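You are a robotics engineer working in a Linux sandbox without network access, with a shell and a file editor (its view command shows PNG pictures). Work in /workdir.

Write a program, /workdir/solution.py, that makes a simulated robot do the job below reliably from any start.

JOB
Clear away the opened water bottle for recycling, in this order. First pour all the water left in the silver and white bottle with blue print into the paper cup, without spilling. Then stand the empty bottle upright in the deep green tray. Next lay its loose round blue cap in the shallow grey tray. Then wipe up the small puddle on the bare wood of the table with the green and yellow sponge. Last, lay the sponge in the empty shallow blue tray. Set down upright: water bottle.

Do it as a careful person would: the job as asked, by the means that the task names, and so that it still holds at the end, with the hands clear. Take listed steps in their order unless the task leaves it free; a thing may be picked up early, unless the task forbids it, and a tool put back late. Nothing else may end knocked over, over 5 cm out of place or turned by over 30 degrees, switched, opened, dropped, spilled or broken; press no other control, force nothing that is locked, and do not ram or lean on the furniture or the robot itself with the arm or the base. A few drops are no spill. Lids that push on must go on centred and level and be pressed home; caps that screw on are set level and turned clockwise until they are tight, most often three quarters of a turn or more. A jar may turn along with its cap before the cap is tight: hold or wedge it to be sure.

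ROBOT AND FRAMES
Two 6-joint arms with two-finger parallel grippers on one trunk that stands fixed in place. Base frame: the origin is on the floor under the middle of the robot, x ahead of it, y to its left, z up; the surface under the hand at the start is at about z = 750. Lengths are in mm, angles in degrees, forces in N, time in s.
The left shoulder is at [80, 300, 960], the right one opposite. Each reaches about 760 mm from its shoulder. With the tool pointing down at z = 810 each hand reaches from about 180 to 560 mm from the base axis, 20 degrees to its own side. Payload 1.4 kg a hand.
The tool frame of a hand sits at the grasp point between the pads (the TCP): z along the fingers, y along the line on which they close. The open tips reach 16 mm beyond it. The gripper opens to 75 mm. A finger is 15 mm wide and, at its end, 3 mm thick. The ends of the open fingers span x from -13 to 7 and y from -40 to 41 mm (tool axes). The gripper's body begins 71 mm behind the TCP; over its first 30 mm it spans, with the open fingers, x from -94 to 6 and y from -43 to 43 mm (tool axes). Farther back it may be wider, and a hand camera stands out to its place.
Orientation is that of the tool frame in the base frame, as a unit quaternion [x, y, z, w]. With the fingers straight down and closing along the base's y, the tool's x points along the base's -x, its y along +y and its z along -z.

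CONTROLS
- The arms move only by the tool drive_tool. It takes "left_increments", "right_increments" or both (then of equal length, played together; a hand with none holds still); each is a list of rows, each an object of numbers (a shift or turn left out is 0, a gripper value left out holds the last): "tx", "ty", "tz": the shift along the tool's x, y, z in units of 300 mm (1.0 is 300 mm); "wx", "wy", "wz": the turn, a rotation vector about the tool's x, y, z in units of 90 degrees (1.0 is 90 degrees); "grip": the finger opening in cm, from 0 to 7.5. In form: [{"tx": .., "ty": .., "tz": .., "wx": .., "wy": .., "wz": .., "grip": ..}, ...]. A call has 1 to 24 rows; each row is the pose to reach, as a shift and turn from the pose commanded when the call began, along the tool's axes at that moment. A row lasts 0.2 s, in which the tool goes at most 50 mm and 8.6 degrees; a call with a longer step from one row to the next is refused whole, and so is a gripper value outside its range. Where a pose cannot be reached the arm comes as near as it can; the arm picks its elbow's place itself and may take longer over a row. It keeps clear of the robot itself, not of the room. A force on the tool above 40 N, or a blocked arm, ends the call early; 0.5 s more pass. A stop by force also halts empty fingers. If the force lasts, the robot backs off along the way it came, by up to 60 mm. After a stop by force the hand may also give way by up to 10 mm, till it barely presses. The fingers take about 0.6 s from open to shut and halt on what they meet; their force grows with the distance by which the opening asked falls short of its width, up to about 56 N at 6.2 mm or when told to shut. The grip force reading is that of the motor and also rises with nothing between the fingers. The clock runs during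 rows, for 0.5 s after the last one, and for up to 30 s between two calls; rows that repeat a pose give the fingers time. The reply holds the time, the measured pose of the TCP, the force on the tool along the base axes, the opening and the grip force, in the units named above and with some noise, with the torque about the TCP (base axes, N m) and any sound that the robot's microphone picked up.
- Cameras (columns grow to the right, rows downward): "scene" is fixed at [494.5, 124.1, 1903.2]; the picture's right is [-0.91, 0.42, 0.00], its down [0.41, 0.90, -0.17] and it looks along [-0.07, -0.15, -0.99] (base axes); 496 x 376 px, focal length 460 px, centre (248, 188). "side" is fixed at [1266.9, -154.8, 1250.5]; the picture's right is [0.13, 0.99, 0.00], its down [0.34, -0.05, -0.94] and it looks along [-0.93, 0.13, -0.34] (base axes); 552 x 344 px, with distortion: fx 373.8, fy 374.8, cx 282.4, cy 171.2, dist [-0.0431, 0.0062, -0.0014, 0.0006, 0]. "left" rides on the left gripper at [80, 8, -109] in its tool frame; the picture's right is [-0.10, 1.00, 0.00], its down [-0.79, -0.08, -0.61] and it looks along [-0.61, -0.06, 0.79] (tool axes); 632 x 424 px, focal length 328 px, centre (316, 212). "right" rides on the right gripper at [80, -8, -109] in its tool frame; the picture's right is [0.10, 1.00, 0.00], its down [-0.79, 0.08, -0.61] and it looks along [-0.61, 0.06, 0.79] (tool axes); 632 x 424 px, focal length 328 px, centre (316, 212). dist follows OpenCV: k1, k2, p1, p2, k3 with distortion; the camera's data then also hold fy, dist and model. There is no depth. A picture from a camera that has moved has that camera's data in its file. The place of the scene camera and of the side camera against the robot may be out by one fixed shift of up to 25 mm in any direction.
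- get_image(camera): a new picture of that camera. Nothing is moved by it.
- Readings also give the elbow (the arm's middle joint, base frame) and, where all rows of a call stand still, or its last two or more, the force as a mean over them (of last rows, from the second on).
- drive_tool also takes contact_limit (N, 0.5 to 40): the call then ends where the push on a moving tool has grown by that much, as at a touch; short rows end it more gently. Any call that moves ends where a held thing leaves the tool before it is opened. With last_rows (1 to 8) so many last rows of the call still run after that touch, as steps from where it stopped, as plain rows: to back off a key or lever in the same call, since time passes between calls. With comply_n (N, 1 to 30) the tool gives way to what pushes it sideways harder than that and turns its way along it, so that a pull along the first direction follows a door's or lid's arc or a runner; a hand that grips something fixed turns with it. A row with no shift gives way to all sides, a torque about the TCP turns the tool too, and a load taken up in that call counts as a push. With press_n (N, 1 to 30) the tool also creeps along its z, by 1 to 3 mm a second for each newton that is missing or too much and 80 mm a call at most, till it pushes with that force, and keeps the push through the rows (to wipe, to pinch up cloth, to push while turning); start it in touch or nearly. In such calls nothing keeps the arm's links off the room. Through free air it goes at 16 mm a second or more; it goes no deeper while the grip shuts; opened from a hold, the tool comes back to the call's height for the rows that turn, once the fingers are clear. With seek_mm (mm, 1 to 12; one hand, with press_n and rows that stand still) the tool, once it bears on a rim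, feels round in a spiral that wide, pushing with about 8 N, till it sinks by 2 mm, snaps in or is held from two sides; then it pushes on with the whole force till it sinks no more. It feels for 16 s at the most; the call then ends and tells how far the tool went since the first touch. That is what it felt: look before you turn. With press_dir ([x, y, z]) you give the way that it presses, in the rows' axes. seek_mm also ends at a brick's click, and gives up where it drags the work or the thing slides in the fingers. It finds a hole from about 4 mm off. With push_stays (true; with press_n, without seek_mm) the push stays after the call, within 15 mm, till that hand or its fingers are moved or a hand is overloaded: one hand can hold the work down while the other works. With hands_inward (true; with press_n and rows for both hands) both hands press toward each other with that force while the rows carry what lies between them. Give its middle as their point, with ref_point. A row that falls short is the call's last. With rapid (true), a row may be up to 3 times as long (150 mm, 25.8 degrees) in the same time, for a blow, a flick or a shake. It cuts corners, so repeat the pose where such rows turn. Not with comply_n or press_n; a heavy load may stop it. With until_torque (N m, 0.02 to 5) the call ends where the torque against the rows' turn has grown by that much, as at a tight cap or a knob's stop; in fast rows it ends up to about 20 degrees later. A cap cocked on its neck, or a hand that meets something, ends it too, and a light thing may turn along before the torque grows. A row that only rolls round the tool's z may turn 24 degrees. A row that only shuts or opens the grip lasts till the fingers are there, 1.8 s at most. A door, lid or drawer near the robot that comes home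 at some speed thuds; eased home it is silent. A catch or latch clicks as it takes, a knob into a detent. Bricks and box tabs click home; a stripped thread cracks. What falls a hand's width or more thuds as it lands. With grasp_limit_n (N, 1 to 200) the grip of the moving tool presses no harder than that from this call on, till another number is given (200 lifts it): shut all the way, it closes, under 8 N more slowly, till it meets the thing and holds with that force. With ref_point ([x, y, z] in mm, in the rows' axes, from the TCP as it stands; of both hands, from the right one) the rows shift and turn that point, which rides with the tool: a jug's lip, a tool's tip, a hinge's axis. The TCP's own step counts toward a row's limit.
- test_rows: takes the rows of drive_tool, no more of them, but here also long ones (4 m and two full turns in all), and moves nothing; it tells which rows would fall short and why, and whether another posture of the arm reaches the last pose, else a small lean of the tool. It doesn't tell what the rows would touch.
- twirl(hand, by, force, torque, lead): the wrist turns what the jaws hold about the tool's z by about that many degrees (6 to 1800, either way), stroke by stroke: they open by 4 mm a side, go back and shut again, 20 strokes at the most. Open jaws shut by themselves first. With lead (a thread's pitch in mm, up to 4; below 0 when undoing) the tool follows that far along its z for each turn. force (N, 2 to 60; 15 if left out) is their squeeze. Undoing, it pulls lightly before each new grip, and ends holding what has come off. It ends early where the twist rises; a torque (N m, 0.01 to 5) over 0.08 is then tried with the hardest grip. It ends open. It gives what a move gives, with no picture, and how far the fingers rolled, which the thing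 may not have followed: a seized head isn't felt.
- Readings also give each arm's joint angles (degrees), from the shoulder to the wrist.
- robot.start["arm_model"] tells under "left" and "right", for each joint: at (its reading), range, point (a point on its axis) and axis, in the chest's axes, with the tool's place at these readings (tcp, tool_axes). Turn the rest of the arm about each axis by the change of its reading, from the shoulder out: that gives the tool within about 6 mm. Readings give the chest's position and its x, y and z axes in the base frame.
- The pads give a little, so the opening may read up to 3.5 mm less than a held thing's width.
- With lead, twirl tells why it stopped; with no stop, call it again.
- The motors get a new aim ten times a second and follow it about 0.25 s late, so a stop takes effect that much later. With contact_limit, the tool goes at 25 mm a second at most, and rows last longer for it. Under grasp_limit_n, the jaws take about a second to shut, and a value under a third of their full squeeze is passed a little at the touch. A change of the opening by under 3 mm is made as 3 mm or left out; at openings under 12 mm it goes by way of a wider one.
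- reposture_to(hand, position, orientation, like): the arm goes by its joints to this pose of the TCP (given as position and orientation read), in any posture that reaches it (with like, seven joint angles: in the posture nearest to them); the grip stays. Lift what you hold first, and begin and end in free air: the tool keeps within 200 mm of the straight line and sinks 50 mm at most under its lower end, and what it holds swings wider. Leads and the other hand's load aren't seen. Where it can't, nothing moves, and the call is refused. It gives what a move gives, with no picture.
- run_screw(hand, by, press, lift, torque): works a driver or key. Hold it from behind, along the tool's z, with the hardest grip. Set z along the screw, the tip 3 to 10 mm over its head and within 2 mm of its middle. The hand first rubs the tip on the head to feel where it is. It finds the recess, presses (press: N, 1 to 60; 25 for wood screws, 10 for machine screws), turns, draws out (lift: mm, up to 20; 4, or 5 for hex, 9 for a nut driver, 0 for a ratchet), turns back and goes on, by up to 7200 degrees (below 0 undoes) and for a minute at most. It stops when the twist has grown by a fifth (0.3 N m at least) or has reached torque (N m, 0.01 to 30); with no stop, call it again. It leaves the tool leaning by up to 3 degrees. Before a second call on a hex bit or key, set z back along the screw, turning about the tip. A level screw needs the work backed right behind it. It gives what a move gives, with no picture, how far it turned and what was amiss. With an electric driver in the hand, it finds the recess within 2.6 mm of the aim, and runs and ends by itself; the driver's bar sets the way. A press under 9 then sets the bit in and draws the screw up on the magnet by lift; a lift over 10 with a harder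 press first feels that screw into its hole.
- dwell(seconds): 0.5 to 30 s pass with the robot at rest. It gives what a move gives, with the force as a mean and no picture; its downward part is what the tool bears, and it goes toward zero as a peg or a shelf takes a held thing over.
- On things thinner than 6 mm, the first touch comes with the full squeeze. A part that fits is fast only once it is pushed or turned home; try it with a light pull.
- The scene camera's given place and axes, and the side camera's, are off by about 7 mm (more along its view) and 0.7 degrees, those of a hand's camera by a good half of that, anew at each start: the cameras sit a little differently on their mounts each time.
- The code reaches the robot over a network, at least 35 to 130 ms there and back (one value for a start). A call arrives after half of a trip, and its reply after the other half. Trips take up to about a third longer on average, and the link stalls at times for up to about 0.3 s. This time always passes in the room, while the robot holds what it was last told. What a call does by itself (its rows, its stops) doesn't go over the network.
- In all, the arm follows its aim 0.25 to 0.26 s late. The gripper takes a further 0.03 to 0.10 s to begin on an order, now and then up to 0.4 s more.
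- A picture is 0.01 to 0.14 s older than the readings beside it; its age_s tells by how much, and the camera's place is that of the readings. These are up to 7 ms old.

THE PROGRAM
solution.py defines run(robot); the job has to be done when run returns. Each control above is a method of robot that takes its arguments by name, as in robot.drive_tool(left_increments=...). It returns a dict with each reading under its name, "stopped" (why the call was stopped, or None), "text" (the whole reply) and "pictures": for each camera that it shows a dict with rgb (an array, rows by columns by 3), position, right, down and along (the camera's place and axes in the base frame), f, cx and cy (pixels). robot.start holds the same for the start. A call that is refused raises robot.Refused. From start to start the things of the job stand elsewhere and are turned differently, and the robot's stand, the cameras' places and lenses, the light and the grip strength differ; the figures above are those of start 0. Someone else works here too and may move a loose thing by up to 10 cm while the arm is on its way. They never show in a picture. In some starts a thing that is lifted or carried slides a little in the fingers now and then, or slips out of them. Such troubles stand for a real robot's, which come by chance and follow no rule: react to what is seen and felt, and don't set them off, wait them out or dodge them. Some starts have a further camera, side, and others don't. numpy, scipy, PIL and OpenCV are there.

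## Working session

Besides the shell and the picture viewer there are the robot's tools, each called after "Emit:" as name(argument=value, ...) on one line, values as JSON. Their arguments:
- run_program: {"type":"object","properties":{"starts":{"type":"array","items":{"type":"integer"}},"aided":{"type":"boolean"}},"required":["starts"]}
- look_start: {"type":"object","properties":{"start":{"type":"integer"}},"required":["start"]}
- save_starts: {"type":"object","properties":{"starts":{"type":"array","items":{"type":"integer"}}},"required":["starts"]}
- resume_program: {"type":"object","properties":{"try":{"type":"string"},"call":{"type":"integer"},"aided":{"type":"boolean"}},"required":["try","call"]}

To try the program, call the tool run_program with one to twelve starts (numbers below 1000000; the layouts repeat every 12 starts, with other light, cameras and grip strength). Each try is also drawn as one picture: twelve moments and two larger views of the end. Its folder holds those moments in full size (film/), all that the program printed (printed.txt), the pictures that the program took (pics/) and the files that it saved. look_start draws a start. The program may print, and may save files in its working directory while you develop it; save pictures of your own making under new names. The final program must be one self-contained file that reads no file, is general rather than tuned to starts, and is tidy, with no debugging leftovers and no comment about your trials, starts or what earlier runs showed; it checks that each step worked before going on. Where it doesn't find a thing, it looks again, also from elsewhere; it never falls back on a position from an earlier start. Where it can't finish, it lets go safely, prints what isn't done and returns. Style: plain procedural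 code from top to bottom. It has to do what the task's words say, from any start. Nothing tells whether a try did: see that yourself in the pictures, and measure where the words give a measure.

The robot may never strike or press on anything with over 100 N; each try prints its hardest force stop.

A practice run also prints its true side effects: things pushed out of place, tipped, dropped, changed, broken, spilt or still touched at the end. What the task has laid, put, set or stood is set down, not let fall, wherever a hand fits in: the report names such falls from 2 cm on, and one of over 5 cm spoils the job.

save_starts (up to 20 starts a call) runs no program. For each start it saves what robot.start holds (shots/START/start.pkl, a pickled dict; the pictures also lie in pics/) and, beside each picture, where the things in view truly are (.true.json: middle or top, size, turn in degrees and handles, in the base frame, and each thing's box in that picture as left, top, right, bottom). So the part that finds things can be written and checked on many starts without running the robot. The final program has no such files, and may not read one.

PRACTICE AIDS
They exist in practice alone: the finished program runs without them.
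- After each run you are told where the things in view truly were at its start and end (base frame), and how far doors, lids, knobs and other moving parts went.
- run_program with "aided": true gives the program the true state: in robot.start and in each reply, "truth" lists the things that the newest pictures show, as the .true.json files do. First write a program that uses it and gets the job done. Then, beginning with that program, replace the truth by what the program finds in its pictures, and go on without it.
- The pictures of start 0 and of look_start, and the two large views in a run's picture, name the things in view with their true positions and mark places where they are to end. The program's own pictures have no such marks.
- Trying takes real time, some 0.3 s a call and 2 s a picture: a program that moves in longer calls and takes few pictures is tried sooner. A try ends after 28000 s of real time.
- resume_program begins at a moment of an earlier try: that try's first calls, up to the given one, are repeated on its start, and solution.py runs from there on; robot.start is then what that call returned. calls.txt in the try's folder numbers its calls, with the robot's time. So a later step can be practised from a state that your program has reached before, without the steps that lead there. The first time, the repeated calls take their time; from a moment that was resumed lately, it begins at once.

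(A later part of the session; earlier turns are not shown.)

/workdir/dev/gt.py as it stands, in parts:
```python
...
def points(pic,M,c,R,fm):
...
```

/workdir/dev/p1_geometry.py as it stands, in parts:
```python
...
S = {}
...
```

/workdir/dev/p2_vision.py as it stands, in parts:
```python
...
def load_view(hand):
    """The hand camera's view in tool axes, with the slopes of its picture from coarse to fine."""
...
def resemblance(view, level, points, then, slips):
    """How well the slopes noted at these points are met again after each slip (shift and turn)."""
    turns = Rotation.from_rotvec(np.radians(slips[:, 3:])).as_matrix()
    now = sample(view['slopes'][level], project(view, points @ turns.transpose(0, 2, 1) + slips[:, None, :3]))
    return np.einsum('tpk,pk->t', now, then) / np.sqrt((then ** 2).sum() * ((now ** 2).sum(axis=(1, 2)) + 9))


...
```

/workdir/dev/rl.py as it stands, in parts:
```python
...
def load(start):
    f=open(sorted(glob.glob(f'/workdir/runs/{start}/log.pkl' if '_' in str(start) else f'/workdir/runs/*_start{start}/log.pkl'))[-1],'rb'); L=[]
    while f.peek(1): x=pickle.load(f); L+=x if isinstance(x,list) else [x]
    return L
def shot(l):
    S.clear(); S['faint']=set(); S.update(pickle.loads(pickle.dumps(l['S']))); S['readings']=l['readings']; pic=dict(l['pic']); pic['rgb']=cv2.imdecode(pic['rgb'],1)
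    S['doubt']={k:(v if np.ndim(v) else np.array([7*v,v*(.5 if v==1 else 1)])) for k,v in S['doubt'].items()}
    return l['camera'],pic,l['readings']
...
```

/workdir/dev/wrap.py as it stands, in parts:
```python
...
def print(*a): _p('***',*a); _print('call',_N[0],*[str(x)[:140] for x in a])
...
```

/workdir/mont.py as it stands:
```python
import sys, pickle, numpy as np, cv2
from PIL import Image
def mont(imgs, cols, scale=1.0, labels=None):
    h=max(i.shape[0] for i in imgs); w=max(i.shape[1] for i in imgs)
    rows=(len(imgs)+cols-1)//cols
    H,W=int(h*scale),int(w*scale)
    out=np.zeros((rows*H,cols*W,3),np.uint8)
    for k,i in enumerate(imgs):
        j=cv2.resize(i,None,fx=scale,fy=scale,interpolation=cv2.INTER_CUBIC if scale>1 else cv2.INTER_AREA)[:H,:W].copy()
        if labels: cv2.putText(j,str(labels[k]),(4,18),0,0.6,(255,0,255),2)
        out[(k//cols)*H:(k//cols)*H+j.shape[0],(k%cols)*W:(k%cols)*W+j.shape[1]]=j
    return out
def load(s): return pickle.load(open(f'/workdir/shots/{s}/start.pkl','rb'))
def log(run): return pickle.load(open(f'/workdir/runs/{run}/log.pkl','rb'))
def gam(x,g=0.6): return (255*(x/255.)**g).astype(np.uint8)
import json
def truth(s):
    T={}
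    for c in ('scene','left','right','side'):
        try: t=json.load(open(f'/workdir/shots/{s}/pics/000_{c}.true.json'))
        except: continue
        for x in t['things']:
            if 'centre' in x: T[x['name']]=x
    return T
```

```bash
cd /workdir; cat dev/p1_geometry.py; cat dev/wrap.py; cat dev/rl.py
```

```text
"""Pour a bottle out into a cup, put bottle, cap and sponge in their trays and wipe up a puddle.

Lengths are in mm and angles in degrees. A pose is (position, rotation matrix), a place on the
table is (x, y, yaw). A check that fails raises RuntimeError, and the step is then tried anew.
"""
import cv2
import numpy as np
from scipy.spatial.transform import Rotation

TABLE = 750.0
TRAY_FLOOR = 2.0
WALL = 2.0
OPEN = 75.0
UP = np.array([0.0, 0.0, 1.0])
WORK_AREA = ((250, 700), (-580, 580))
CELL = 2.0
RED, BLUE, ANY = 0, 2, 3

SIDE = {'left': 1, 'right': -1}
LINKS = np.array([264.0, 252.2, 74.0])
KINK = 13.77
WRIST = np.array([-44.0, 0.0, -166.3])
JOINT_LOW = np.array([-148, -88, KINK + 12, -88, 2, -118])
JOINT_HIGH = np.array([173, 118, 175, 88, 178, 118])
# Outline of an open finger as the hand camera sees it, from the outer edge round the tip.
FINGER_OUTLINE = np.array([[7.5, 51.3, -31], [7.5, 43.8, -13], [7.5, 40.2, 9], [5, 38.5, 15.5],
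                           [3, 37.5, 16.4], [-5, 37.5, 16.6], [-17.5, 37.5, 4], [-32, 37.5, -17]])

# Each thing as a stack of level cuts: height, half length, half width, corner radius.
CUTS = {
    'bottle': [(z, r, r, r) for z, r in ((0, 28), (5, 31.5), (50, 31.5), (95, 31.5), (143.5, 31.5),
                                         (163.5, 17.2), (180, 16.8))],
    'cup': [(z, r, r, r) for z, r in ((0, 30), (18, 32.1), (52, 36.2), (86, 40.2), (112, 44.6))],
    'cap': [(z, r, r, r) for z, r in ((0, 19.7), (14, 19.7), (16, 18))],
    'sponge': [(0, 46.8, 32, 7), (3, 47.4, 32.6, 8), (28.5, 47.4, 32.6, 8), (31.4, 46, 31.3, 7)],
    'green tray': [(0, 75, 75, 5), (28, 75, 75, 5)],
    'grey tray': [(0, 52, 52, 5), (12, 52, 52, 5)],
    'blue tray': [(0, 52, 38, 5), (10, 52, 38, 5)],
}
# Lightness, blueness and greenness of each top against the wood's: (mean, spread).
COLOUR = {
    'bottle': ((0.2, 0.1, 0), (0.22, 0.6, 0.2)),
    'label': ((0.65, 0.2, 0), (0.4, 0.9, 0.3)),
    'cup': ((0.75, 0, 0), (0.5, 0.18, 0.08)),
    'cap': ((0.6, 1.35, -0.25), (0.65, 0.95, 0.45)),
    'sponge': ((0.33, 0.2, 0.52), (0.25, 0.25, 0.27)),
    'green tray': ((0.25, 0.22, 0.47), (0.25, 0.27, 0.27)),
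    'grey tray': ((0.64, 0.18, -0.04), (0.25, 0.12, 0.08)),
    'blue tray': ((0.5, 0.8, -0.18), (0.38, 0.35, 0.2)),
}

# How each thing is taken: height of the pinch, and ways as (pitch of the fingers, reach beyond the TCP).
GRASP = {'bottle': (102, ((18, -7), (26, -6), (34, 0))),
         'cap': (10.5, ((56, 9), (70, 9), (85, 9))),
         'sponge': (19, ((56, 9), (70, 9), (85, 9)))}
# How far a load may well shift along and turn about the tool's axes.
SLIP = {'bottle': (25, 4, 15, 8, 12, 8), 'sponge': (5, 2, 5, 5, 15, 5)}
# The sponge goes into its close-fitting tray toe first: (how far ahead, height, dip of the toe).
TOE_FIRST = ((-6, 20, 6), (-6, 8.5, 6), (2, 8.5, 6), (1, 1, 0))
HOME = {'bottle': 'green tray', 'cap': 'grey tray', 'sponge': 'blue tray'}
SPONGE_SQUEEZE = 44.0
SPONGE_SEAM = 26.0
WIPE_DEPTH = 10.0
# Ways to travel: (rise above the higher end, pull towards the shoulder for each mm of rise).
DETOURS = ((None, 0), (0, 0), (40, 0), (40, 0.5), (90, 0), (90, 0.5), (150, 0), (150, 0.5), (220, 0.4))

# What the robot knows at the moment; filled by run().
S = {}


# ---------------------------------------------------------------- geometry

def spin(vector):
    return cv2.Rodrigues(np.radians(np.asarray(vector, float)))[0]


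def turn_between(a, b):
    """The rotation vector, in the axes of a, that leads from a to b."""
    return np.degrees(Rotation.from_matrix(a.T @ b).as_rotvec())


def facing(yaw, pitch):
    """Tool axes with the fingers pointing along yaw and pitch below level, camera underneath."""
    return spin(UP * yaw) @ spin([0, 90 + pitch, 0])


def chain(outer, inner):
    return outer[0] + outer[1] @ inner[0], outer[1] @ inner[1]


def carry(frame, points):
    return frame[0] + points @ frame[1].T


def frame_at(place, yaw=0.0, height=0.0):
    return np.array([place[0], place[1], TABLE + height]), spin(UP * (place[2] + yaw))


def backed(goal, distance):
    return goal[0] - distance * goal[1][:, 2], goal[1]


def raised(goal, height):
    return goal[0] + height * UP, goal[1]


def apart(a, b):
    return np.hypot(a[0] - b[0], a[1] - b[1])


def near(a, b, within):
    return np.linalg.norm(a[0] - b[0]) < within and np.linalg.norm(turn_between(a[1], b[1])) < within


def symmetry(name):
    """The turn after which a thing looks the same; 0 for a round one."""
    _, length, width, corner = CUTS[name][0]
    return 0 if length == corner else 90 if length == width else 180


def rim_distance(x, y, length, width, corner):
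    u, v = abs(x) - length + corner, abs(y) - width + corner
    return np.hypot(np.maximum(u, 0), np.maximum(v, 0)) + np.minimum(np.maximum(u, v), 0) - corner


def gap_to(name, points):
    """How far points, given in a thing's own frame, lie outside it."""
    cuts, height = np.array(CUTS[name]), points[..., 2]
    size = [np.interp(height, cuts[:, 0], cuts[:, k]) for k in (1, 2, 3)]
    beside, above = rim_distance(points[..., 0], points[..., 1], *size), np.maximum(height - cuts[-1, 0], -height)
    return np.hypot(np.maximum(beside, 0), np.maximum(above, 0)) + np.minimum(np.maximum(beside, above), 0)


def beyond_rim(tray, points):
    origin, axes = frame_at(S['places'][tray])
    local = (points - origin) @ axes
    return rim_distance(local[..., 0], local[..., 1], *CUTS[tray][0][1:]) + WALL


def tray_under(name, place):
    trays = [tray for tray in S['places'] if 'tray' in tray and 'tray' not in name]
    return next((tray for tray in trays if beyond_rim(tray, frame_at(place)[0]) < 0), None)


def frame_of(name, place):
    return frame_at(place, 0, TRAY_FLOOR if tray_under(name, place) else 0)


def shell(cuts):
    angles = np.radians(np.arange(5, 360, 10))
    c, s = np.cos(angles), np.sin(angles)
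    return np.vstack([np.c_[(a - r) * np.sign(c) + r * c, (b - r) * np.sign(s) + r * s, z + 0 * c]
                      for z, a, b, r in cuts])


def grid(xs, ys, height):
    x, y = np.meshgrid(xs, ys, indexing='ij')
    return np.dstack([x, y, np.full(x.shape, TABLE + height)])


# ---------------------------------------------------------------- the arms

def shoulder(hand):
    return S['chest'] + [60, 300 * SIDE[hand], 0]


def bearing(hand, point):
    x, y = point[:2] - shoulder(hand)[:2]
    return np.degrees(np.arctan2(y, x))


def lean(hand, point):
    """The turn from the tool axes that the motors read to those that its camera has shown."""
    return spin(spin(UP * bearing(hand, point)) @ S['tilt'][hand])


def as_true(hand, position, axes):
    wrist = position + axes @ WRIST
    axes = lean(hand, wrist) @ axes
    return wrist + S['shift'][hand] - axes @ WRIST, axes


def as_read(hand, position, axes):
    wrist = position + axes @ WRIST - S['shift'][hand]
    axes = lean(hand, wrist).T @ axes
    return wrist - axes @ WRIST, axes


def reading(hand):
    now = S['readings']
    return (np.array(now[hand + '_position']),
            Rotation.from_quat(now[hand + '_orientation']).as_matrix())


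def pose(hand):
    return as_true(hand, *reading(hand))


def opening(hand):
    return S['readings'][hand + '_grip_width']


def joints(hand, goal):
    """Joint angles for a tool pose; beyond reach, the elbow reads less than straight."""
    position, axes = as_read(hand, *goal)
    side, wrist, along = SIDE[hand], position + axes @ WRIST - shoulder(hand), axes[:, 2]
    azimuth = np.arctan2(wrist[1], wrist[0])
    out = np.array([np.cos(azimuth), np.sin(azimuth), 0])
    across = np.array([-out[1], out[0], 0])
    slope = (np.arctan2(along @ out, along[2]) + 1.2) % (2 * np.pi) - 1.2
    level = out * np.cos(slope) - UP * np.sin(slope)
    r, h = wrist @ out - 20 - LINKS[2] * np.sin(slope), wrist[2] - LINKS[2] * np.cos(slope)
    cosine = (r * r + h * h - LINKS[0] ** 2 - LINKS[1] ** 2) / (2 * LINKS[0] * LINKS[1])
    bend = np.arccos(np.clip(cosine, -1, 1)) - max(cosine - 1, 0)
    upper = np.arctan2(r, h) - np.arctan2(LINKS[1] * np.sin(bend), LINKS[0] + LINKS[1] * np.cos(bend))
    angles = [-side * azimuth, upper, bend, slope - upper - bend,
              side * np.arcsin(np.clip(along @ across, -1, 1)),
              side * np.arctan2(level @ axes[:, 1], level @ axes[:, 0])]
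    return np.degrees(angles) + [0, 0, KINK, -KINK, 90, 0]


def posture(hand, angles):
    """The tool pose for these joint angles, and the joints' places from shoulder to wrist."""
    side = SIDE[hand]
    slopes = np.radians(np.cumsum(angles[1:4]) - [0, KINK, 0])
    plane = spin(UP * -side * angles[0])
    links = np.c_[LINKS * np.sin(slopes), np.zeros(3), LINKS * np.cos(slopes)]
    bones = shoulder(hand) + np.cumsum(np.vstack([[20, 0, 0], links]), axis=0) @ plane.T
    axes = (plane @ spin([0, np.degrees(slopes[2]), 0]) @ spin([side * (90 - angles[4]), 0, 0])
            @ spin(UP * -side * angles[5]))
    return as_true(hand, bones[-1] - axes @ WRIST, axes), bones + S['shift'][hand]


def joint_room(hand, path):
    angles = np.array([joints(hand, goal) for goal in path])
    return min((angles - JOINT_LOW).min(), (JOINT_HIGH - angles).min())


def rod(radius, *corners):
    points = np.vstack([np.linspace(a, b, 5) for a, b in zip(corners, corners[1:])])
    return np.c_[points, np.full(len(points), radius)]


def hand_parts(hand, width=None):
    """The gripper as clusters of balls (x, y, z, r) in tool axes: with its load, or empty at a width."""
    h = (opening(hand) if width is None else width) / 2
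    w = max(h + 17, 35)
    parts = [rod(1.5, (6, s * (h + 27), -64), (6, s * (h + 7), -14), (4, s * (h + 1), 15),
                 (-5, s * (h + 1), 16), (-33, s * (h + 1), -18), (-92, s * (h + 1), -64))
             for s in (1, -1)]
    parts.append(rod(11, (-4, w, -73), (-84, w, -73), (-84, -w, -73), (-4, -w, -73), (-4, w, -73)))
    parts.append(rod(36, (-44, 0, -115), WRIST))
    parts.append(rod(17, (82, 8 * SIDE[hand], -113), (20, 0, -135)))
    if S['held'][hand] and width is None:
        position, axes = S['hold'][hand]
        points = (shell(CUTS[S['held'][hand]]) - position) @ axes
        parts.append(np.c_[points, np.ones(len(points))])
    return parts


def arm_parts(hand, goal):
    bones = posture(hand, joints(hand, goal))[1]
    return [rod(45, a, b) for a, b in zip(bones, bones[1:])]


def lying():
    return {name: place for name, place in S['places'].items() if name not in S['held'].values()}


def free_room(hand, path, ignore=(), width=None):
    """For each pose, the gap between the arm with its load and the nearest thing."""
    parts = np.vstack(hand_parts(hand, width))
    balls = np.array([np.vstack([np.c_[carry(goal, parts[:, :3]), parts[:, 3]], *arm_parts(hand, goal)])
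                      for goal in path])
    height = balls[..., 2] - TABLE
    gaps = np.full(height.shape, 999.0) if 'table' in ignore else height
    for name, place in lying().items():
        if name not in ignore:
            origin, axes = frame_at(place)
            gaps = np.minimum(gaps, gap_to(name, (balls[..., :3] - origin) @ axes))
    return (gaps - balls[..., 3]).min(axis=1)


def choose(hand, options, ignore, what, width=None):
    """Of options (choice, cost, poses), the choice that leaves most room to things and joints."""
    best, best_score = None, -np.inf
    for choice, cost, path in options:
        slack = joint_room(hand, path)
        if slack > 0:
            gap = free_room(hand, path, ignore, width).min()
            score = min(gap, 20) + 0.3 * min(gap, 45) + min(slack, 12) - cost
            if gap > 2 and score > best_score:
                best, best_score = choice, score
    if best is None:
        raise RuntimeError('no room or reach to ' + what)
    return best


# ---------------------------------------------------------------- moving

def line(start, goal, step=30.0, swing=6.0):
    shift, turn = goal[0] - start[0], turn_between(start[1], goal[1])
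    count = int(max(np.linalg.norm(shift) / step, np.linalg.norm(turn) / swing)) + 1
    return [(start[0] + shift * k, start[1] @ spin(turn * k)) for k in np.linspace(0, 1, count + 1)[1:]]


def arc(hand, start, goal, step, swing):
    """Poses from start to goal with all joints turning evenly, eased at both ends."""
    first, last = joints(hand, start), joints(hand, goal)
    shares = np.linspace(0, 1, 25)
    fine = [posture(hand, first + (last - first) * k)[0] for k in shares]
    rows = np.cumsum([0] + [max(np.linalg.norm(b[0] - a[0]) / step,
                                np.linalg.norm(turn_between(a[1], b[1])) / swing) + 1e-6
                            for a, b in zip(fine, fine[1:])])
    t = np.linspace(0, 1, int(1.3 * rows[-1]) + 2)[1:]
    eased = 0.45 * t + 0.55 * t * t * (3 - 2 * t)
    return [posture(hand, first + (last - first) * k)[0] for k in np.interp(eased * rows[-1], rows, shares)]


def send(hand, rows, **options):
    S['readings'] = reply = S['robot'].drive_tool(**{hand + '_increments': rows}, **options)
    return reply['stopped']


def drive(hand, path, restarts=4):
    """Play poses, counted from where the tool is, which takes up the joints' lag.

    The robot may take a soft sponge for lost; the move goes on if the fingers still squeeze it.
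    """
    poses = [reading(hand)] + [as_read(hand, *goal) for goal in path]
    for first in range(0, len(path), 24):
        origin, axes = poses[first]
        rows = [dict(zip(('tx', 'ty', 'tz', 'wx', 'wy', 'wz'),
                         np.r_[(p - origin) @ axes / 300, turn_between(axes, r) / 90].tolist()))
                for p, r in poses[first + 1:first + 25]]
        stopped = send(hand, rows)
        check_hold(hand)
        if stopped and 'left the tool' in stopped and S['held'][hand] == 'sponge' and restarts:
            here = pose(hand)
            rest = path[np.argmin([np.linalg.norm(p - here[0]) for p, _ in path]) + 2:] or path[-1:]
            drive(hand, line(here, rest[0], 8, 3) + rest[1:], restarts - 1)
            return
        if stopped:
            raise RuntimeError(f'the {hand} arm was stopped: {stopped}')


def slide(hand, goal, step=12.0):
    drive(hand, line(pose(hand), goal, step, step / 3))


def creep(hand, goal, within=2.0, step=8.0):
    """Go straight in short moves, each of which takes up what friction kept from the last."""
    for way in line(pose(hand), goal, step, step / 3):
        slide(hand, way)
    for _ in range(3):
        if near(pose(hand), goal, within):
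            return
        slide(hand, goal)


def travel(hand, goal):
    """Go to a pose by the lowest way that keeps clear of everything."""
    start = pose(hand)
    step, swing = {None: (42, 7.5), 'bottle': (20, 4)}.get(S['held'][hand], (30, 6))
    ends = free_room(hand, [start, goal])
    best, best_spare = None, -12.0
    for rise, pull in DETOURS:
        stops = [start, goal]
        if rise is not None:
            top = max(start[0][2], goal[0][2]) + rise
            stops[1:1] = [(p + (top - p[2]) * (UP - pull * spin(UP * bearing(hand, p))[:, 0]), r)
                          for p, r in (start, goal) if top - p[2] > 5]
        if stops[1:-1] and joint_room(hand, stops[1:-1]) < -2:
            continue
        path = [way for a, b in zip(stops, stops[1:]) for way in arc(hand, a, b, step, swing)]
        points = np.array([p for p, _ in path])
        wanted = np.min([gap + 0.25 * np.linalg.norm(points - end[0], axis=1)
                         for gap, end in zip(ends, (start, goal))], axis=0)
        spare = (free_room(hand, path) - np.minimum(wanted, 35)).min()
        if spare > best_spare:
            best, best_spare = path, spare
        if spare > -3:
            break
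    if best is None:
        raise RuntimeError(f'no clear way for the {hand} hand')
    drive(hand, best)


def grip(hand, width, force=200):
    send(hand, [{'grip': width / 10}] * 2, grasp_limit_n=force)


def let_go(hand, width=OPEN):
    name, S['held'][hand] = S['held'][hand], None
    if name:
        (position, axes), (offset, turn) = pose(hand), S['hold'][hand]
        own = axes @ turn.T
        yaw = np.degrees(np.arctan2(own[1, 0], own[0, 0])) if symmetry(name) else 0.0
        S['places'][name] = np.r_[(position - own @ offset)[:2], yaw]
    grip(hand, width)


def check_hold(hand):
    name = S['held'][hand]
    if name and (opening(hand) < 0.4 * CUTS[name][1][2] or S['readings'][hand + '_finger_force'] < 1.5):
        let_go(hand)
        raise RuntimeError(f'the {name} slipped out of the fingers')


def park(hand):
    """Swing a hand out to its side, keeping a bottle upright."""
    out = shoulder(hand), spin(UP * 60 * SIDE[hand])
    goal = chain(out, (np.array([220, 0, 60]), facing(0, 75)))
    if S['held'][hand] == 'bottle':
        goal = chain(out, chain((np.array([430, 0, 0]), np.eye(3)), S['hold'][hand]))
    if not near(pose(hand), goal, 30):
        travel(hand, goal)

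# ---- development logging
import pickle as _pk, time as _tm, traceback as _tb
class _Log:
    n=0
    def append(s,x):
        with open('log.pkl','ab') as f: _pk.dump(x,f)
        s.n+=1
    def __len__(s): return s.n
_RESUME=None; _SEAT=False
_LOG=_Log(); _T={}; _N=[0]; _OUT=[]; _EXTRA=False
np.set_printoptions(linewidth=220,suppress=True,precision=1)
def _p(*a):
    with open('dev.txt','a') as f: f.write(' '.join(str(x) for x in a)+'\n')
_print=print
def print(*a): _p('***',*a); _print('call',_N[0],*[str(x)[:140] for x in a])
def _who():
    return '/'.join(f.name for f in _tb.extract_stack() if f.name in _SHOW)
_SHOW='bear_down release confirm check_water clear_hands prepare pour stand_bottle lay_cap wipe lay_sponge fetch find search home_in set_down check_in wipe_over see_water creep travel withdraw park stays check_load put_aside'.split()
class _Robot:
    def __init__(s,r): s.r=r; s.start=r.start; s.Refused=r.Refused
    def __getattr__(s,k):
        def f(**a):
            _N[0]+=1; r=getattr(s.r,k)(**a)
            if r.get('truth'): _T.update({t['name']:{**t,'n':_N[0]} for t in r['truth'] if 'centre' in t})
            if k=='drive_tool':
                h='left' if 'left_increments' in a else 'right'
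                x=[l for l in r['text'].split('\n') if any(w in l for w in ('sound','hear','slid','slip'))]
                if r['stopped'] or x: _p('   !',_N[0],h,(r['stopped'] or '')[:170],*x)
            return r
        return f
_snap,_study,_drive,_grip,_run,_wet=snap,study,drive,grip,run,wet_points
def snap(camera,tag=''):
    s=_snap(camera); pic=dict(s[1]); pic['rgb']=cv2.imencode('.png',pic['rgb'])[1]
    _LOG.append({'n':_N[0],'who':_who()+tag,'camera':camera,'pic':pic,'readings':{k:v for k,v in S['readings'].items() if k not in('pictures','text','truth')},'truth':dict(_T),
      'S':_pk.loads(_pk.dumps({k:v for k,v in S.items() if k not in('robot','readings')}))})
    return s
def study(view,wanted=(),everywhere=False):
    old=dict(S['places']); c=view['camera']; sh=S['shift'].get(c,0)*1
    f=_study(view,wanted,everywhere)
    mv=[f'MOVED {n}{(S["places"][n]-old[n])}' for n in old if n in S['places'] and apart(old[n],S['places'][n])>12]
    _p('  look',len(_LOG)-1,_who(),c,'+'.join(wanted) if len(wanted)<4 else 'all','->',','.join(n[:5] for n in f),'MISS' if set(wanted)-set(f) else '',*(('d',S['shift'][c]-sh,'tilt',S['tilt'][c]) if c!='scene' else ()),*mv)
    return f
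def wet_points(view,centre):
    r=_wet(view,centre); _p('  wet',view['camera'],len(r[0]),round(float(r[2][np.linalg.norm(r[1]-centre,axis=2)<45].mean()),2),*((r[0].mean(axis=0),np.ptp(r[0],axis=0)) if len(r[0]) else ())); return r
def drive(hand,path,*o):
    try: _drive(hand,path,*o)
    finally:
        p,R=pose(hand); r=S['readings']; _p(' go',_N[0],_who(),hand,len(path),'t',r['time_s'],'at',p,'err',p-path[-1][0],round(np.linalg.norm(turn_between(R,path[-1][1])),1),'F',r[hand+'_wrist_force'],'w',opening(hand),r[hand+'_finger_force'])
        if _EXTRA and S['held'][hand] and len(path)>4 and 'wipe_over' in _who():
            snap(hand,'+x'); _p('  xpic',len(_LOG)-1)
        if _SEAT and _who().startswith(('lay_sponge/creep','lay_sponge/release')): snap(hand,'+x'); _p('   T',*[(n[:6],_T[n]['centre']) for n in ('sponge','blue card tray') if n in _T])
        if _EXTRA and _who()=='pour' and len(path)>4: snap('right','+x')
def grip(hand,width,force=200):
    _grip(hand,width,force); _p(' grip',_N[0],hand,width,'->',opening(hand),S['readings'][hand+'_finger_force'])
_tint=cup_tint
def cup_tint():
    r=_tint(); _p('  tint',r); return r
_follow=follow_load; _res=resemblance; _A=[0]
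def resemblance(v,level,p,t,sl):
    r=_res(v,level,p,t,sl); _A[0]=max(_A[0],r.max()) if level==2 else 0; return r
def follow_load(hand):
    r=_follow(hand); H0=S['marks'][hand][2]; H=S['hold'][hand]; _p('  load',len(_LOG)-1,_who(),S['held'][hand],r,round(float(_A[0]),2),H[0]-H0[0],turn_between(H0[1],H[1])); return r
def run(robot):
    try:
        if _RESUME:
            import base64; S.update({'faint':set(),'marks':{},'taken':{},**_pk.loads(base64.b64decode(_RESUME[0])),'robot':_Robot(robot),'readings':robot.start}); exec(_RESUME[1],globals())
        else: _run(_Robot(robot))
    except Exception: _p(_tb.format_exc()); _print(_tb.format_exc()[-600:])
    finally:
        try: snap('scene')
        except Exception: pass
"""replay of logged looks"""
import pickle,sys,glob,gt
from mont import mont,gam,Image
exec(''.join(open(f'/workdir/dev/{f}.py').read() for f in ('p1_geometry','p2_vision','p3_steps')))
np.set_printoptions(linewidth=220,suppress=True,precision=1)
TN={'bottle':'water can','cup':'paper cup','cap':'water can cap','sponge':'sponge','green tray':'green dice tray','grey tray':'grey plate tray','blue tray':'blue card tray'}
def tplace(T,n):
    t=T[TN[n]]; return np.array([*t['centre'][:2],0 if not symmetry(n) else gt.syaw(t) if n=='sponge' else t['yaw']+90 if n=='blue tray' else t['yaw']])
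def load(start):
    f=open(sorted(glob.glob(f'/workdir/runs/{start}/log.pkl' if '_' in str(start) else f'/workdir/runs/*_start{start}/log.pkl'))[-1],'rb'); L=[]
    while f.peek(1): x=pickle.load(f); L+=x if isinstance(x,list) else [x]
    return L
def shot(l):
    S.clear(); S['faint']=set(); S.update(pickle.loads(pickle.dumps(l['S']))); S['readings']=l['readings']; pic=dict(l['pic']); pic['rgb']=cv2.imdecode(pic['rgb'],1)
    S['doubt']={k:(v if np.ndim(v) else np.array([7*v,v*(.5 if v==1 else 1)])) for k,v in S['doubt'].items()}
    return l['camera'],pic,l['readings']
def dots(im,px,k=1,col=(255,0,255)):
    for u in (px+.5)*k-.5: cv2.circle(im,(int(u[0]*16),int(u[1]*16)),10,col,-1,cv2.LINE_AA,4)
def overlay(view,rgb,names,k=1):
    im=cv2.resize(rgb,None,fx=k,fy=k,interpolation=cv2.INTER_CUBIC) if k!=1 else rgb.copy()
    for n in names:
        F=frame_of(n,S['places'][n]) if 'frame_of' in globals() else frame_at(S['places'][n]); rows,sh=outline(view,n,F)
        if len(rows): dots(im,project(view,carry(F,rows[:,:3])),k)
    return im
def save(ims,cols,k=1,lab=None): Image.fromarray(mont(ims,cols,k,lab)).save('/workdir/pics/t.png')
if __name__=='__main__':
    ims=[];lab=[]
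    for a in sys.argv[3:]:
        s,ii=a.split(':'); L=load(s)
        for i in ii.split(','): l=L[int(i)]; ims.append(gam(shot(l)[1]['rgb'],.85)); lab.append(f'{s}:{i} '+l['who'][-28:])
    save(ims,int(sys.argv[1]),float(sys.argv[2]),lab)
```

```bash
cd /workdir; ls runs/020_start602/; grep -n "" runs/020_start602/dev.txt | sed -n 20,90p | cut -c1-230
```

```text
calls.txt
dev.txt
film
film.png
log.pkl
pics
printed.txt
solution.py
20:  look 12 pour/fetch/stays left bottle -> bottl  d [ 3.  -3.7 -1.2] tilt [-0.8  2.6  0.6]
21: go 23 pour/fetch/home_in/creep left 1 t 41.6 at [454.  130.9 871.8] err [-5.3  3.  -5.5] 1.1 F [-2.9, 1.2, 1.8] w 75.0 0.1
22: go 24 pour/fetch/home_in/creep left 2 t 42.7 at [466.4 128.3 876.5] err [ 0.2 -1.4  2.1] 0.5 F [-3.4, 1.7, 1.4] w 75.0 0.0
23: go 25 pour/fetch/home_in/creep left 1 t 43.6 at [472.7 131.7 870.6] err [-0.5  0.1 -0.9] 0.3 F [-2.9, 0.4, 2.6] w 75.0 0.1
24:  look 13 pour/fetch/home_in/stays left bottle -> bottl  d [ 0.7 -0.4  0.8] tilt [-0.8  2.5  0.6]
25: go 27 pour/fetch/home_in/creep left 1 t 45.1 at [481.  130.5 870.5] err [ 1.  -0.9  1.3] 0.3 F [-4.8, 1.5, 1.5] w 75.0 0.0
26: go 28 pour/fetch/home_in/creep left 1 t 46.0 at [485.7 131.3 866.5] err [-0.7 -0.3 -0.6] 0.3 F [-3.9, 1.5, 3.0] w 75.0 0.0
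27: go 29 pour/fetch/home_in/creep left 1 t 46.9 at [492.4 131.8 864.5] err [-0.4  0.1 -0.4] 0.2 F [-2.6, 1.4, 2.2] w 75.0 0.0
28: go 30 pour/fetch/home_in/creep left 1 t 47.8 at [500.  132.3 864.4] err [0.7 0.4 1.6] 0.5 F [-6.3, 2.4, 1.9] w 75.0 0.0
29:  look 14 pour/fetch/home_in/stays left bottle -> bottl  d [-0.6  0.5 -0. ] tilt [-1.1  2.4  0.6]
30: go 32 pour/fetch/creep left 1 t 49.2 at [505.4 132.2 860.8] err [-0.7 -0.  -1. ] 0.5 F [-3.5, 1.7, 2.2] w 75.0 0.0
31: go 33 pour/fetch/creep left 1 t 50.1 at [514.3 130.8 861.8] err [ 1.5 -1.3  2.4] 0.5 F [-3.1, -0.4, 3.0] w 75.0 0.1
32: go 34 pour/fetch/creep left 1 t 51.0 at [520.  132.5 856.8] err [ 0.5  0.5 -0.2] 0.2 F [-1.2, 0.1, -0.8] w 75.0 0.1
33: go 35 pour/fetch/creep left 1 t 51.9 at [525.8 132.4 855.4] err [-0.5  0.5  0.8] 0.1 F [-3.6, 1.0, 2.1] w 75.0 0.2
34: go 36 pour/fetch/creep left 1 t 52.8 at [532.4 130.8 852. ] err [-0.6 -1.  -0.2] 0.2 F [-3.1, 0.7, 2.5] w 75.0 0.1
35: go 37 pour/fetch/creep left 1 t 53.6 at [540.2 131.6 850.2] err [ 0.5 -0.2  0.4] 0.1 F [-4.8, 2.3, 3.1] w 75.0 0.1
36:  look 15 pour/fetch/stays left bottle -> bottl  d [-0.8  0.1 -0.6] tilt [-1.1  2.6  0.6]
37: go 39 pour/fetch/creep left 1 t 54.8 at [540.2 131.9 849. ] err [-0.   0.2 -0.8] 0.2 F [-3.6, 1.2, 2.4] w 75.0 0.3
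38: grip 40 left 0 -> 60.7 55.3
39: go 42 pour/fetch left 8 t 58.8 at [535.6 134.9 887.1] err [ -4.7   2.7 -22.1] 3.3 F [0.3, 0.3, -6.6] w 60.1 55.9
40:  load 17 pour/fetch/check_load bottle False 0.23 [0. 0. 0.] [0. 0. 0.]
41:  load 18 pour/fetch/check_load bottle False 0.24 [0. 0. 0.] [0. 0. 0.]
42:*** pour: the bottle has shifted too far in the fingers
43: go 45 withdraw left 5 t 63.0 at [533.  135.4 935.7] err [-2.6  0.5 -1.5] 0.2 F [-0.2, -0.8, -4.0] w 60.1 55.4
44:  look 19 pour/search scene cup -> cup,cap,spong,blue ,grey  
45:  load 20 pour/fetch bottle False 0.22 [0. 0. 0.] [0. 0. 0.]
46:  load 21 pour/fetch bottle False 0.22 [0. 0. 0.] [0. 0. 0.]
47: grip 50 left 75.0 -> 74.5 0.2
48: go 50 pour/fetch/put_aside/bear_down left 1 t 68.8 at [547.5 129.5 955.8] err [ 7.1 -2.2 25.1] 3.5 F [-0.4, 0.0, 2.1] w 74.5 0.2
49:*** pour: the bottle slipped out of the fingers
50:  look 22 pour/search scene cup -> cup,cap,spong,blue ,grey  
51:  look 23 pour/fetch/find scene  -> cup,cap,spong,blue ,grey  
52: go 53 pour/fetch/find/travel left 13 t 73.6 at [ 450.9  159.8 1003.2] err [-0.8 -0.6 -2. ] 0.7 F [-9.0, 1.2, -4.7] w 74.5 0.1
53:  look 24 pour/fetch/find left bottle -> cup,grey  MISS d [-0.6  2.3  1.6] tilt [-0.9  2.8  0.5]
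54:  look 25 pour/fetch/find/search scene bottle -> cup,cap,spong,blue ,grey  MISS
55: go 56 pour/fetch/find/search/park/travel left 16 t 81.6 at [ 175.9  492.6 1018.6] err [ 5.8  2.1 -1.2] 1.3 F [1.8, -0.3, 0.9] w 74.5 0.0
56:  look 26 pour/fetch/find/search scene bottle -> cup,cap,spong,green,blue ,grey  MISS
57: go 58 pour/fetch/find/search/travel left 11 t 85.5 at [ 287.8  300.1 1029.4] err [-2.3  0.1 -0.4] 0.9 F [-2.0, 0.7, -1.1] w 74.5 0.1
58:  look 27 pour/fetch/find/search left bottle -> cup,cap,green MISS d [ 2.1 -1.3  2.7] tilt [-0.8  2.8  0.7]
59: go 60 pour/fetch/find/search/travel left 8 t 89.2 at [ 303.4   83.1 1029.4] err [-2.   4.  -0.4] 0.6 F [-1.3, -0.1, -1.2] w 74.5 0.2
60:  look 28 pour/fetch/find/search left bottle -> cup,cap,spong,grey  MISS d [-1.1  4.2 -2.3] tilt [-0.5  3.1  0.7]
61: go 62 pour/fetch/find/search/travel left 12 t 93.9 at [ 320.4  415.9 1027.3] err [ 6.6 -2.4 -2.5] 0.9 F [-0.5, -1.0, -0.5] w 74.5 0.1
62:  look 29 pour/fetch/find/search left bottle -> green MISS d [ 0.8 -5.2  5. ] tilt [-1.1  3.3  0.6]
63: go 64 pour/fetch/find/search/park/travel left 7 t 97.9 at [ 167.2  487.  1021.1] err [-2.9 -3.5  1.3] 0.6 F [1.6, 5.1, 3.5] w 74.5 0.1
64: go 65 pour/fetch/find/search/travel right 11 t 100.9 at [ 290.7 -302.4 1031.2] err [ 0.6 -2.4  1.4] 0.6 F [1.4, -0.3, 0.9] w 75.0 0.1
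65:  look 30 pour/fetch/find/search right bottle -> spong,cap,cup,blue ,grey  MISS d [ 0.8 -2.9 -1.1] tilt [1.1 1.  1.2]
66: go 67 pour/fetch/find/search/travel right 8 t 104.9 at [ 299.1  -80.2 1029.3] err [-6.3 -1.  -0.5] 0.8 F [-4.1, -4.3, -3.6] w 75.0 0.0
67:  look 31 pour/fetch/find/search right bottle -> cap,cup MISS d [ 3.9 -4.7 -2.3] tilt [0.8 1.  1.1]
68: go 69 pour/fetch/find/search/travel right 12 t 109.3 at [ 324.3 -415.2 1026. ] err [10.5  3.2 -3.8] 1.0 F [3.6, 0.0, 2.1] w 75.0 0.1
69:  look 32 pour/fetch/find/search right bottle -> blue ,grey  MISS d [-4.3  5.7  1.2] tilt [1.4 1.3 1.3]
70: go 71 pour/fetch/find/search/park/travel right 7 t 113.2 at [ 168.1 -488.5 1021.9] err [-2.   2.1  2.1] 0.8 F [2.4, -2.3, 3.5] w 75.0 0.1
71:*** pour: the bottle is nowhere to be seen
72:  look 33 pour/search scene cup -> cup,cap,spong,green,blue ,grey  
73:  look 34 pour/fetch/find scene  -> cup,cap,spong,green,blue ,grey  
74: go 74 pour/fetch/find/travel left 16 t 118.2 at [ 451.5  164.7 1006.7] err [-0.2  4.3  1.5] 0.7 F [-1.0, -0.4, 0.0] w 74.5 0.1
75:  look 35 pour/fetch/find left bottle -> cup,grey  MISS d [ 0.7  2.4 -4.6] tilt [-0.9  3.1  0.6]
76:  look 36 pour/fetch/find/search scene bottle -> cup,cap,spong,blue ,grey  MISS
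77: go 77 pour/fetch/find/search/park/travel left 16 t 124.9 at [ 175.7  492.7 1020. ] err [5.6 2.1 0.2] 0.8 F [4.0, 3.5, 3.6] w 74.5 0.1
78:  look 37 pour/fetch/find/search scene bottle -> cup,cap,spong,green,blue ,grey  MISS
79: go 79 pour/fetch/find/search/travel left 11 t 129.5 at [ 289.   300.4 1029.5] err [-1.1  0.4 -0.3] 0.9 F [-4.9, -1.2, -4.4] w 74.5 0.0
80:  look 38 pour/fetch/find/search left bottle -> cup,cap,green MISS d [ 0.2 -2.1  2.7] tilt [-0.8  3.1  0.7]
81: go 81 pour/fetch/find/search/travel left 8 t 134.1 at [ 302.8   79.9 1030. ] err [-2.6  0.7  0.2] 0.7 F [-5.9, 4.6, -3.8] w 74.5 0.0
82:  look 39 pour/fetch/find/search left bottle -> cup,cap,spong,grey  MISS d [ 0.   5.5 -2.4] tilt [-0.6  3.1  0.8]
83: go 83 pour/fetch/find/search/travel left 12 t 139.3 at [ 320.5  417.1 1028.6] err [ 6.6 -1.2 -1.2] 0.8 F [5.4, 1.3, 3.0] w 74.5 0.1
84:  look 40 pour/fetch/find/search left bottle -> green MISS d [ 0.4 -6.3  1.6] tilt [-1.1  3.3  0.7]
85: go 85 pour/fetch/find/search/park/travel left 7 t 143.5 at [ 167.7  488.4 1021.1] err [-2.4 -2.2  1.3] 0.6 F [1.8, 1.4, 3.2] w 74.5 0.1
86: go 86 pour/fetch/find/search/travel right 11 t 146.4 at [ 289.9 -302.8 1029.5] err [-0.2 -2.8 -0.3] 0.9 F [-2.3, -1.2, -2.2] w 75.0 0.0
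87:  look 41 pour/fetch/find/search right bottle -> spong,cap,cup,blue ,grey  MISS d [ 1.3 -2.7  0.3] tilt [1.5 1.1 1.2]
88: go 88 pour/fetch/find/search/travel right 8 t 151.5 at [ 302.9  -79.8 1030.8] err [-2.5 -0.6  1. ] 0.2 F [-4.6, -5.1, -3.3] w 75.0 0.0
89:  look 42 pour/fetch/find/search right bottle -> cap,cup,green MISS d [ 4.8 -4.6 -3.4] tilt [1.1 1.1 1.2]
90: go 90 pour/fetch/find/search/travel right 12 t 156.3 at [ 320.9 -416.4 1027.5] err [ 7.   2.  -2.3] 1.1 F [2.9, -0.4, 1.1] w 75.0 0.1
```

```bash
cd /workdir; rm -f pics/t.png; ./py dev/rl.py 2 1 020_start602:16,17,19,21
```

```text
(no output)
```

View /workdir/pics/t.png

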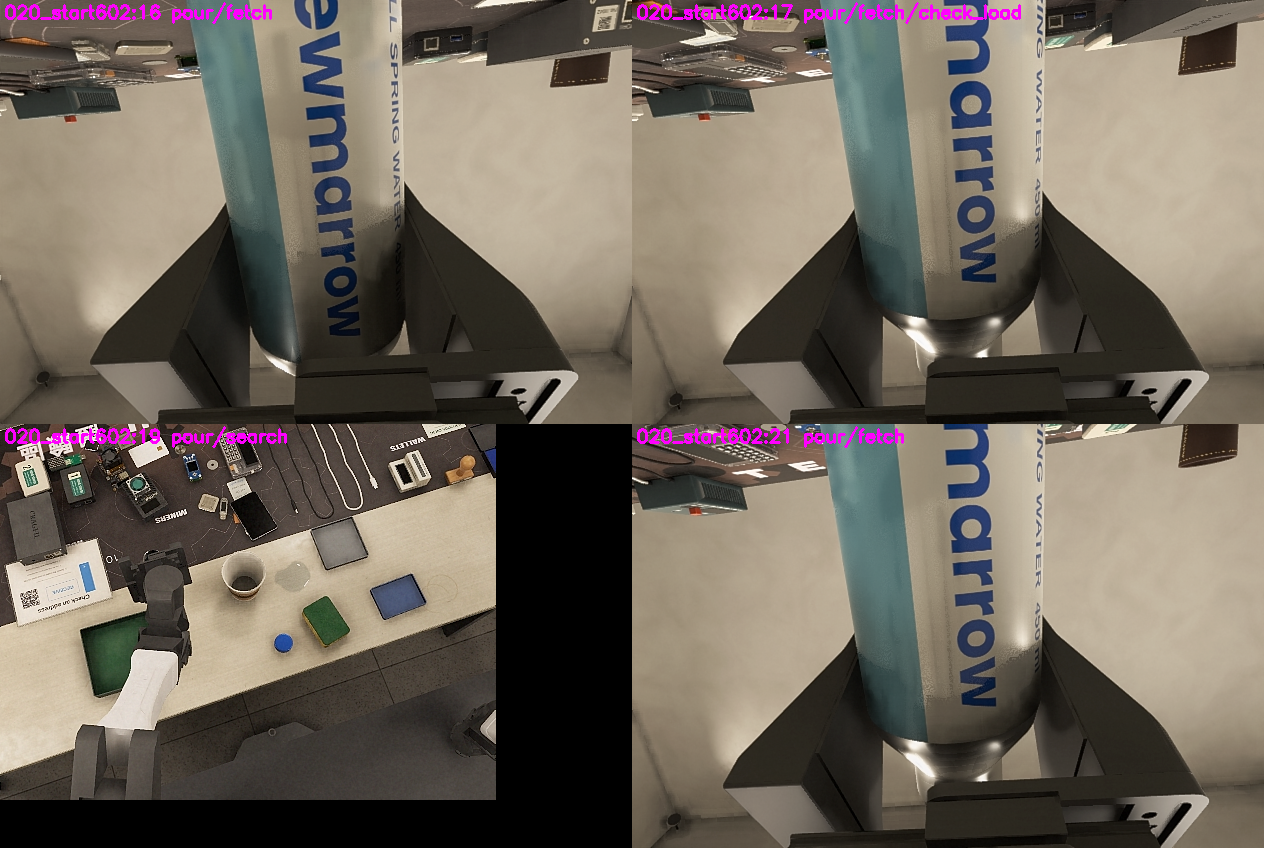

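```bash
cd /workdir; cat > dev/tslide.py <<'E'
from rl import *
import rl
L=load('020_start602')
G=vars(rl)
def setup(i):
    s=shot(L[i]); G['snap']=lambda c:s
for i in (17,21):
    setup(i)
    view=load_view('left'); points,marks,(position,axes)=S['marks']['left']
    print('hold',position,'bottle axis in tool',axes[2], len(points))
    ax=axes[2]
    for level in (0,1,2):
        d=np.arange(-50,12,2.0); sl=np.c_[d[:,None]*ax,np.zeros((len(d),3))]
        print(level,' '.join(f'{a:.0f}:{b:.2f}' for a,b in zip(d,resemblance(view,level,points,marks[level],sl))))
    rnd=np.random.default_rng(0)
    sl=np.c_[rnd.uniform(-50,0,(60000,1))*ax+rnd.uniform(-6,6,(60000,3))*[0,.3,1],rnd.uniform(-8,8,(60000,3))]
    for level,sc in ((0,1.5),(1,1),(1,.6),(2,.4),(2,.3),(2,0)):
        a=np.concatenate([resemblance(view,level,points[::3],marks[level][::3],s) for s in np.array_split(sl,len(sl)//300)])
        o=np.argsort(-a); b=sl[o[:60]]; print(level,a[o[0]].round(2),b[0]); sl=np.vstack([b,rnd.choice(b,3000)+rnd.normal(0,sc,(3000,6))])
E
./py dev/tslide.py; grep -h -A12 "shifted\|slipped" runs/015_start406/printed.txt | head; grep -n -B8 -A25 "shifted" runs/014_start305/dev.txt | cut -c1-200 | head -70
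```

```text
hold [ 6.7 -0.  99.2] bottle axis in tool [-1.   0.  -0.3] 1810
0 -50:-0.08 -48:-0.05 -46:-0.10 -44:-0.08 -42:-0.07 -40:-0.14 -38:-0.09 -36:-0.01 -34:-0.11 -32:-0.13 -30:-0.02 -28:-0.01 -26:-0.11 -24:-0.07 -22:-0.01 -20:-0.04 -18:-0.02 -16:-0.00 -14:0.02 -12:-0.03 -10:0.00 -8:0.02 -6:0.03 -4:-0.03 -2:0.03 0:0.06 2:0.02 4:0.02 6:0.03 8:0.01 10:0.05
1 -50:-0.02 -48:-0.02 -46:-0.04 -44:0.02 -42:-0.03 -40:-0.05 -38:-0.02 -36:0.01 -34:-0.05 -32:-0.04 -30:0.01 -28:-0.01 -26:0.03 -24:0.00 -22:0.01 -20:0.03 -18:0.04 -16:0.03 -14:0.05 -12:0.01 -10:0.06 -8:0.04 -6:0.09 -4:0.02 -2:0.09 0:0.05 2:0.04 4:0.01 6:0.06 8:0.01 10:0.05
2 -50:0.02 -48:0.03 -46:0.00 -44:-0.01 -42:0.00 -40:0.03 -38:-0.03 -36:-0.01 -34:-0.04 -32:0.00 -30:0.01 -28:-0.00 -26:0.03 -24:0.04 -22:-0.02 -20:0.02 -18:-0.01 -16:0.03 -14:-0.00 -12:0.02 -10:0.01 -8:0.03 -6:0.00 -4:0.01 -2:0.04 0:0.02 2:0.03 4:-0.00 6:-0.01 8:0.00 10:0.02
0 0.45 [23.   1.1  2.8  1.4 -0.8  2.9]
1 0.46 [23.3  0.4  2.3  2.7 -0.8  3. ]
1 0.47 [22.1  0.6  1.   2.9 -3.2  1.7]
2 0.47 [23.5  0.4  1.4  2.5 -0.8  2.8]
2 0.48 [22.8  0.4  1.9  2.6 -1.3  2.5]
2 0.5 [23.5 -0.3  1.4  3.7 -0.7  3. ]
hold [ 6.7 -0.  99.2] bottle axis in tool [-1.   0.  -0.3] 1810
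0 -50:-0.08 -48:-0.04 -46:-0.11 -44:-0.07 -42:-0.05 -40:-0.13 -38:-0.08 -36:0.01 -34:-0.09 -32:-0.12 -30:0.01 -28:-0.00 -26:-0.10 -24:-0.06 -22:-0.00 -20:-0.03 -18:0.01 -16:0.00 -14:0.02 -12:-0.01 -10:0.01 -8:0.04 -6:0.02 -4:-0.03 -2:0.05 0:0.05 2:0.03 4:0.02 6:0.04 8:0.03 10:0.05
1 -50:-0.02 -48:-0.02 -46:-0.04 -44:0.03 -42:-0.02 -40:-0.04 -38:-0.01 -36:0.02 -34:-0.03 -32:-0.02 -30:0.04 -28:0.00 -26:0.04 -24:0.02 -22:0.02 -20:0.04 -18:0.06 -16:0.05 -14:0.06 -12:0.04 -10:0.06 -8:0.05 -6:0.09 -4:0.01 -2:0.09 0:0.04 2:0.04 4:0.01 6:0.06 8:0.02 10:0.04
2 -50:0.01 -48:0.03 -46:0.00 -44:0.00 -42:0.02 -40:0.04 -38:-0.01 -36:-0.01 -34:-0.02 -32:0.02 -30:0.03 -28:0.01 -26:0.04 -24:0.05 -22:-0.00 -20:0.03 -18:-0.01 -16:0.05 -14:0.01 -12:0.02 -10:0.03 -8:0.03 -6:0.01 -4:-0.00 -2:0.03 0:0.01 2:0.02 4:-0.01 6:-0.02 8:0.01 10:0.02
0 0.46 [24.7 -0.9  2.6  4.4  1.6  3.8]
1 0.46 [23.9  0.1  1.7  2.4 -0.5  3. ]
1 0.48 [21.6  0.2  1.6  3.1 -3.7  2.6]
2 0.47 [23.4 -0.4  1.6  3.9 -0.7  2.7]
2 0.5 [23.2 -0.3  1.3  3.5 -1.4  3.3]
2 0.52 [23.3 -0.   1.5  3.3 -1.   3. ]
pour: the bottle slipped out of the fingers
All done.
34- go 37 pour/fetch/creep left 1 t 42.9 at [403.3 177.6 851. ] err [ 0.5  0.1 -1.2] 0.1 F [-4.1, 0.6, 3.8] w 75.0 0.0
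35- go 38 pour/fetch/creep left 1 t 43.7 at [407.9 173.1 851. ] err [0.9 0.8 1.1] 0.1 F [-2.6, 0.7, 2.8] w 75.0 0.0
36-  look 15 pour/fetch/stays left bottle -> bottl  d [-0.  -0.1  0.2] tilt [-0.2  1.6  1.5]
37- go 40 pour/fetch/creep left 1 t 44.9 at [408.1 171.6 850.2] err [ 1.1 -0.8  0.4] 0.4 F [-2.4, 0.7, -0.9] w 75.0 0.0
38- grip 41 left 0 -> 60.5 59.7
39- go 43 pour/fetch left 8 t 49.2 at [400.6 172.6 895.9] err [ -7.2   1.  -13.8] 2.4 F [0.3, -0.5, -5.2] w 60.3 59.4
40-  load 17 pour/fetch/check_load bottle False 0.32 [0. 0. 0.] [0. 0. 0.]
41-  load 18 pour/fetch/check_load bottle False 0.33 [0. 0. 0.] [0. 0. 0.]
42:*** pour: the bottle has shifted too far in the fingers
43-  look 19 pour/search scene cup -> cup,cap,spong,green,grey ,blue  
44-  load 20 pour/fetch bottle False 0.33 [0. 0. 0.] [0. 0. 0.]
45-  load 21 pour/fetch bottle False 0.32 [0. 0. 0.] [0. 0. 0.]
46- go 49 pour/fetch/put_aside/bear_down left 1 t 53.6 at [409.6 171.  897.3] err [ 1.9 -0.5  6.5] 0.8 F [-1.9, 0.8, 1.2] w 60.3 59.2
47- go 50 pour/fetch/put_aside/bear_down left 1 t 54.5 at [409.  170.3 892.2] err [ 1.3 -1.2 -0.1] 0.2 F [-0.3, 0.2, 2.1] w 60.3 59.4
48- go 51 pour/fetch/put_aside/bear_down left 1 t 55.3 at [409.7 170.5 888.4] err [ 2.  -1.   1.2] 0.2 F [0.6, -0.2, 2.9] w 60.3 59.1
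49- go 52 pour/fetch/put_aside/bear_down left 1 t 56.2 at [406.7 172.  883.8] err [-1.   0.5  0.4] 0.2 F [-0.9, -0.4, 3.3] w 60.3 59.6
50- go 53 pour/fetch/put_aside/bear_down left 1 t 57.0 at [406.6 171.5 876.8] err [-1.2  0.  -2. ] 0.5 F [-1.3, -1.1, 1.0] w 60.3 60.0
51- go 54 pour/fetch/put_aside/bear_down left 1 t 57.9 at [410.3 170.7 875.9] err [ 2.6 -0.8  4.1] 0.9 F [-0.6, 0.9, 2.3] w 60.3 59.6
52- go 55 pour/fetch/put_aside/bear_down left 1 t 58.7 at [411.  170.9 876. ] err [ 3.3 -0.6  5.1] 1.4 F [-0.4, -0.1, 4.4] w 60.3 59.6
53- go 56 pour/fetch/put_aside/bear_down left 1 t 59.6 at [410.9 171.3 876.1] err [ 3.2 -0.2  5.1] 1.6 F [-0.8, -1.5, -0.6] w 60.3 59.4
54- go 57 pour/fetch/put_aside/bear_down left 1 t 60.4 at [409.5 171.5 875.9] err [-1.3  0.2 -5.3] 0.5 F [-0.7, -1.1, -3.3] w 60.3 59.6
55- grip 58 left 75.0 -> 75.0 0.1
56- go 59 pour/fetch/put_aside/release/creep left 1 t 62.5 at [405.1 177.1 875.4] err [ 1.5 -0.1 -1.2] 0.6 F [4.3, -1.5, -3.8] w 75.0 0.0
57- go 60 pour/fetch/put_aside/release/creep left 1 t 63.3 at [398.9 182.1 878.6] err [-0.5 -0.4 -0.7] 0.3 F [2.6, -1.9, -1.7] w 75.0 0.1
58- go 61 pour/fetch/put_aside/release/creep left 1 t 64.2 at [395.7 188.7 882.3] err [0.5 0.8 0.3] 0.3 F [2.8, -1.1, -1.7] w 75.0 0.1
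59- go 62 pour/fetch/put_aside/release/creep left 1 t 65.0 at [391.3 192.9 884.1] err [ 0.3 -0.5 -0.6] 0.2 F [6.7, -2.2, -5.0] w 75.0 0.0
60- go 63 pour/fetch/put_aside/release left 8 t 67.3 at [353.7 238.4 904.8] err [-0.3  1.2  2.4] 0.2 F [3.7, 0.0, -2.4] w 75.0 0.2
61- grip 64 left 75.0 -> 75.0 0.0
62-  look 22 pour/fetch/find scene  -> bottl,cup,cap,spong,green,grey ,blue  
63- go 66 pour/fetch/find/travel left 16 t 72.5 at [ 302.   211.4 1003.7] err [-3.7  1.8 -1.5] 1.0 F [-4.7, 4.2, -4.6] w 75.0 0.1
64-  look 23 pour/fetch/find left bottle -> bottl,cap,spong,grey   d [3.7 0.1 0.5] tilt [0.5 1.2 1.8]
65- go 68 pour/fetch/travel left 16 t 77.0 at [353.  241.9 883.4] err [3.6 0.1 2.6] 1.0 F [0.0, 0.6, 3.7] w 75.0 0.0
66-  look 24 pour/fetch/stays left bottle -> bottl  d [-3.2 -2.  -1.1] tilt [0.4 1.5 1.7]
67- go 70 pour/fetch/home_in/creep left 1 t 78.2 at [351.4 235.5 877.3] err [-3.1  0.5 -2.2] 0.6 F [-0.1, 0.9, 1.6] w 75.0 0.1
```

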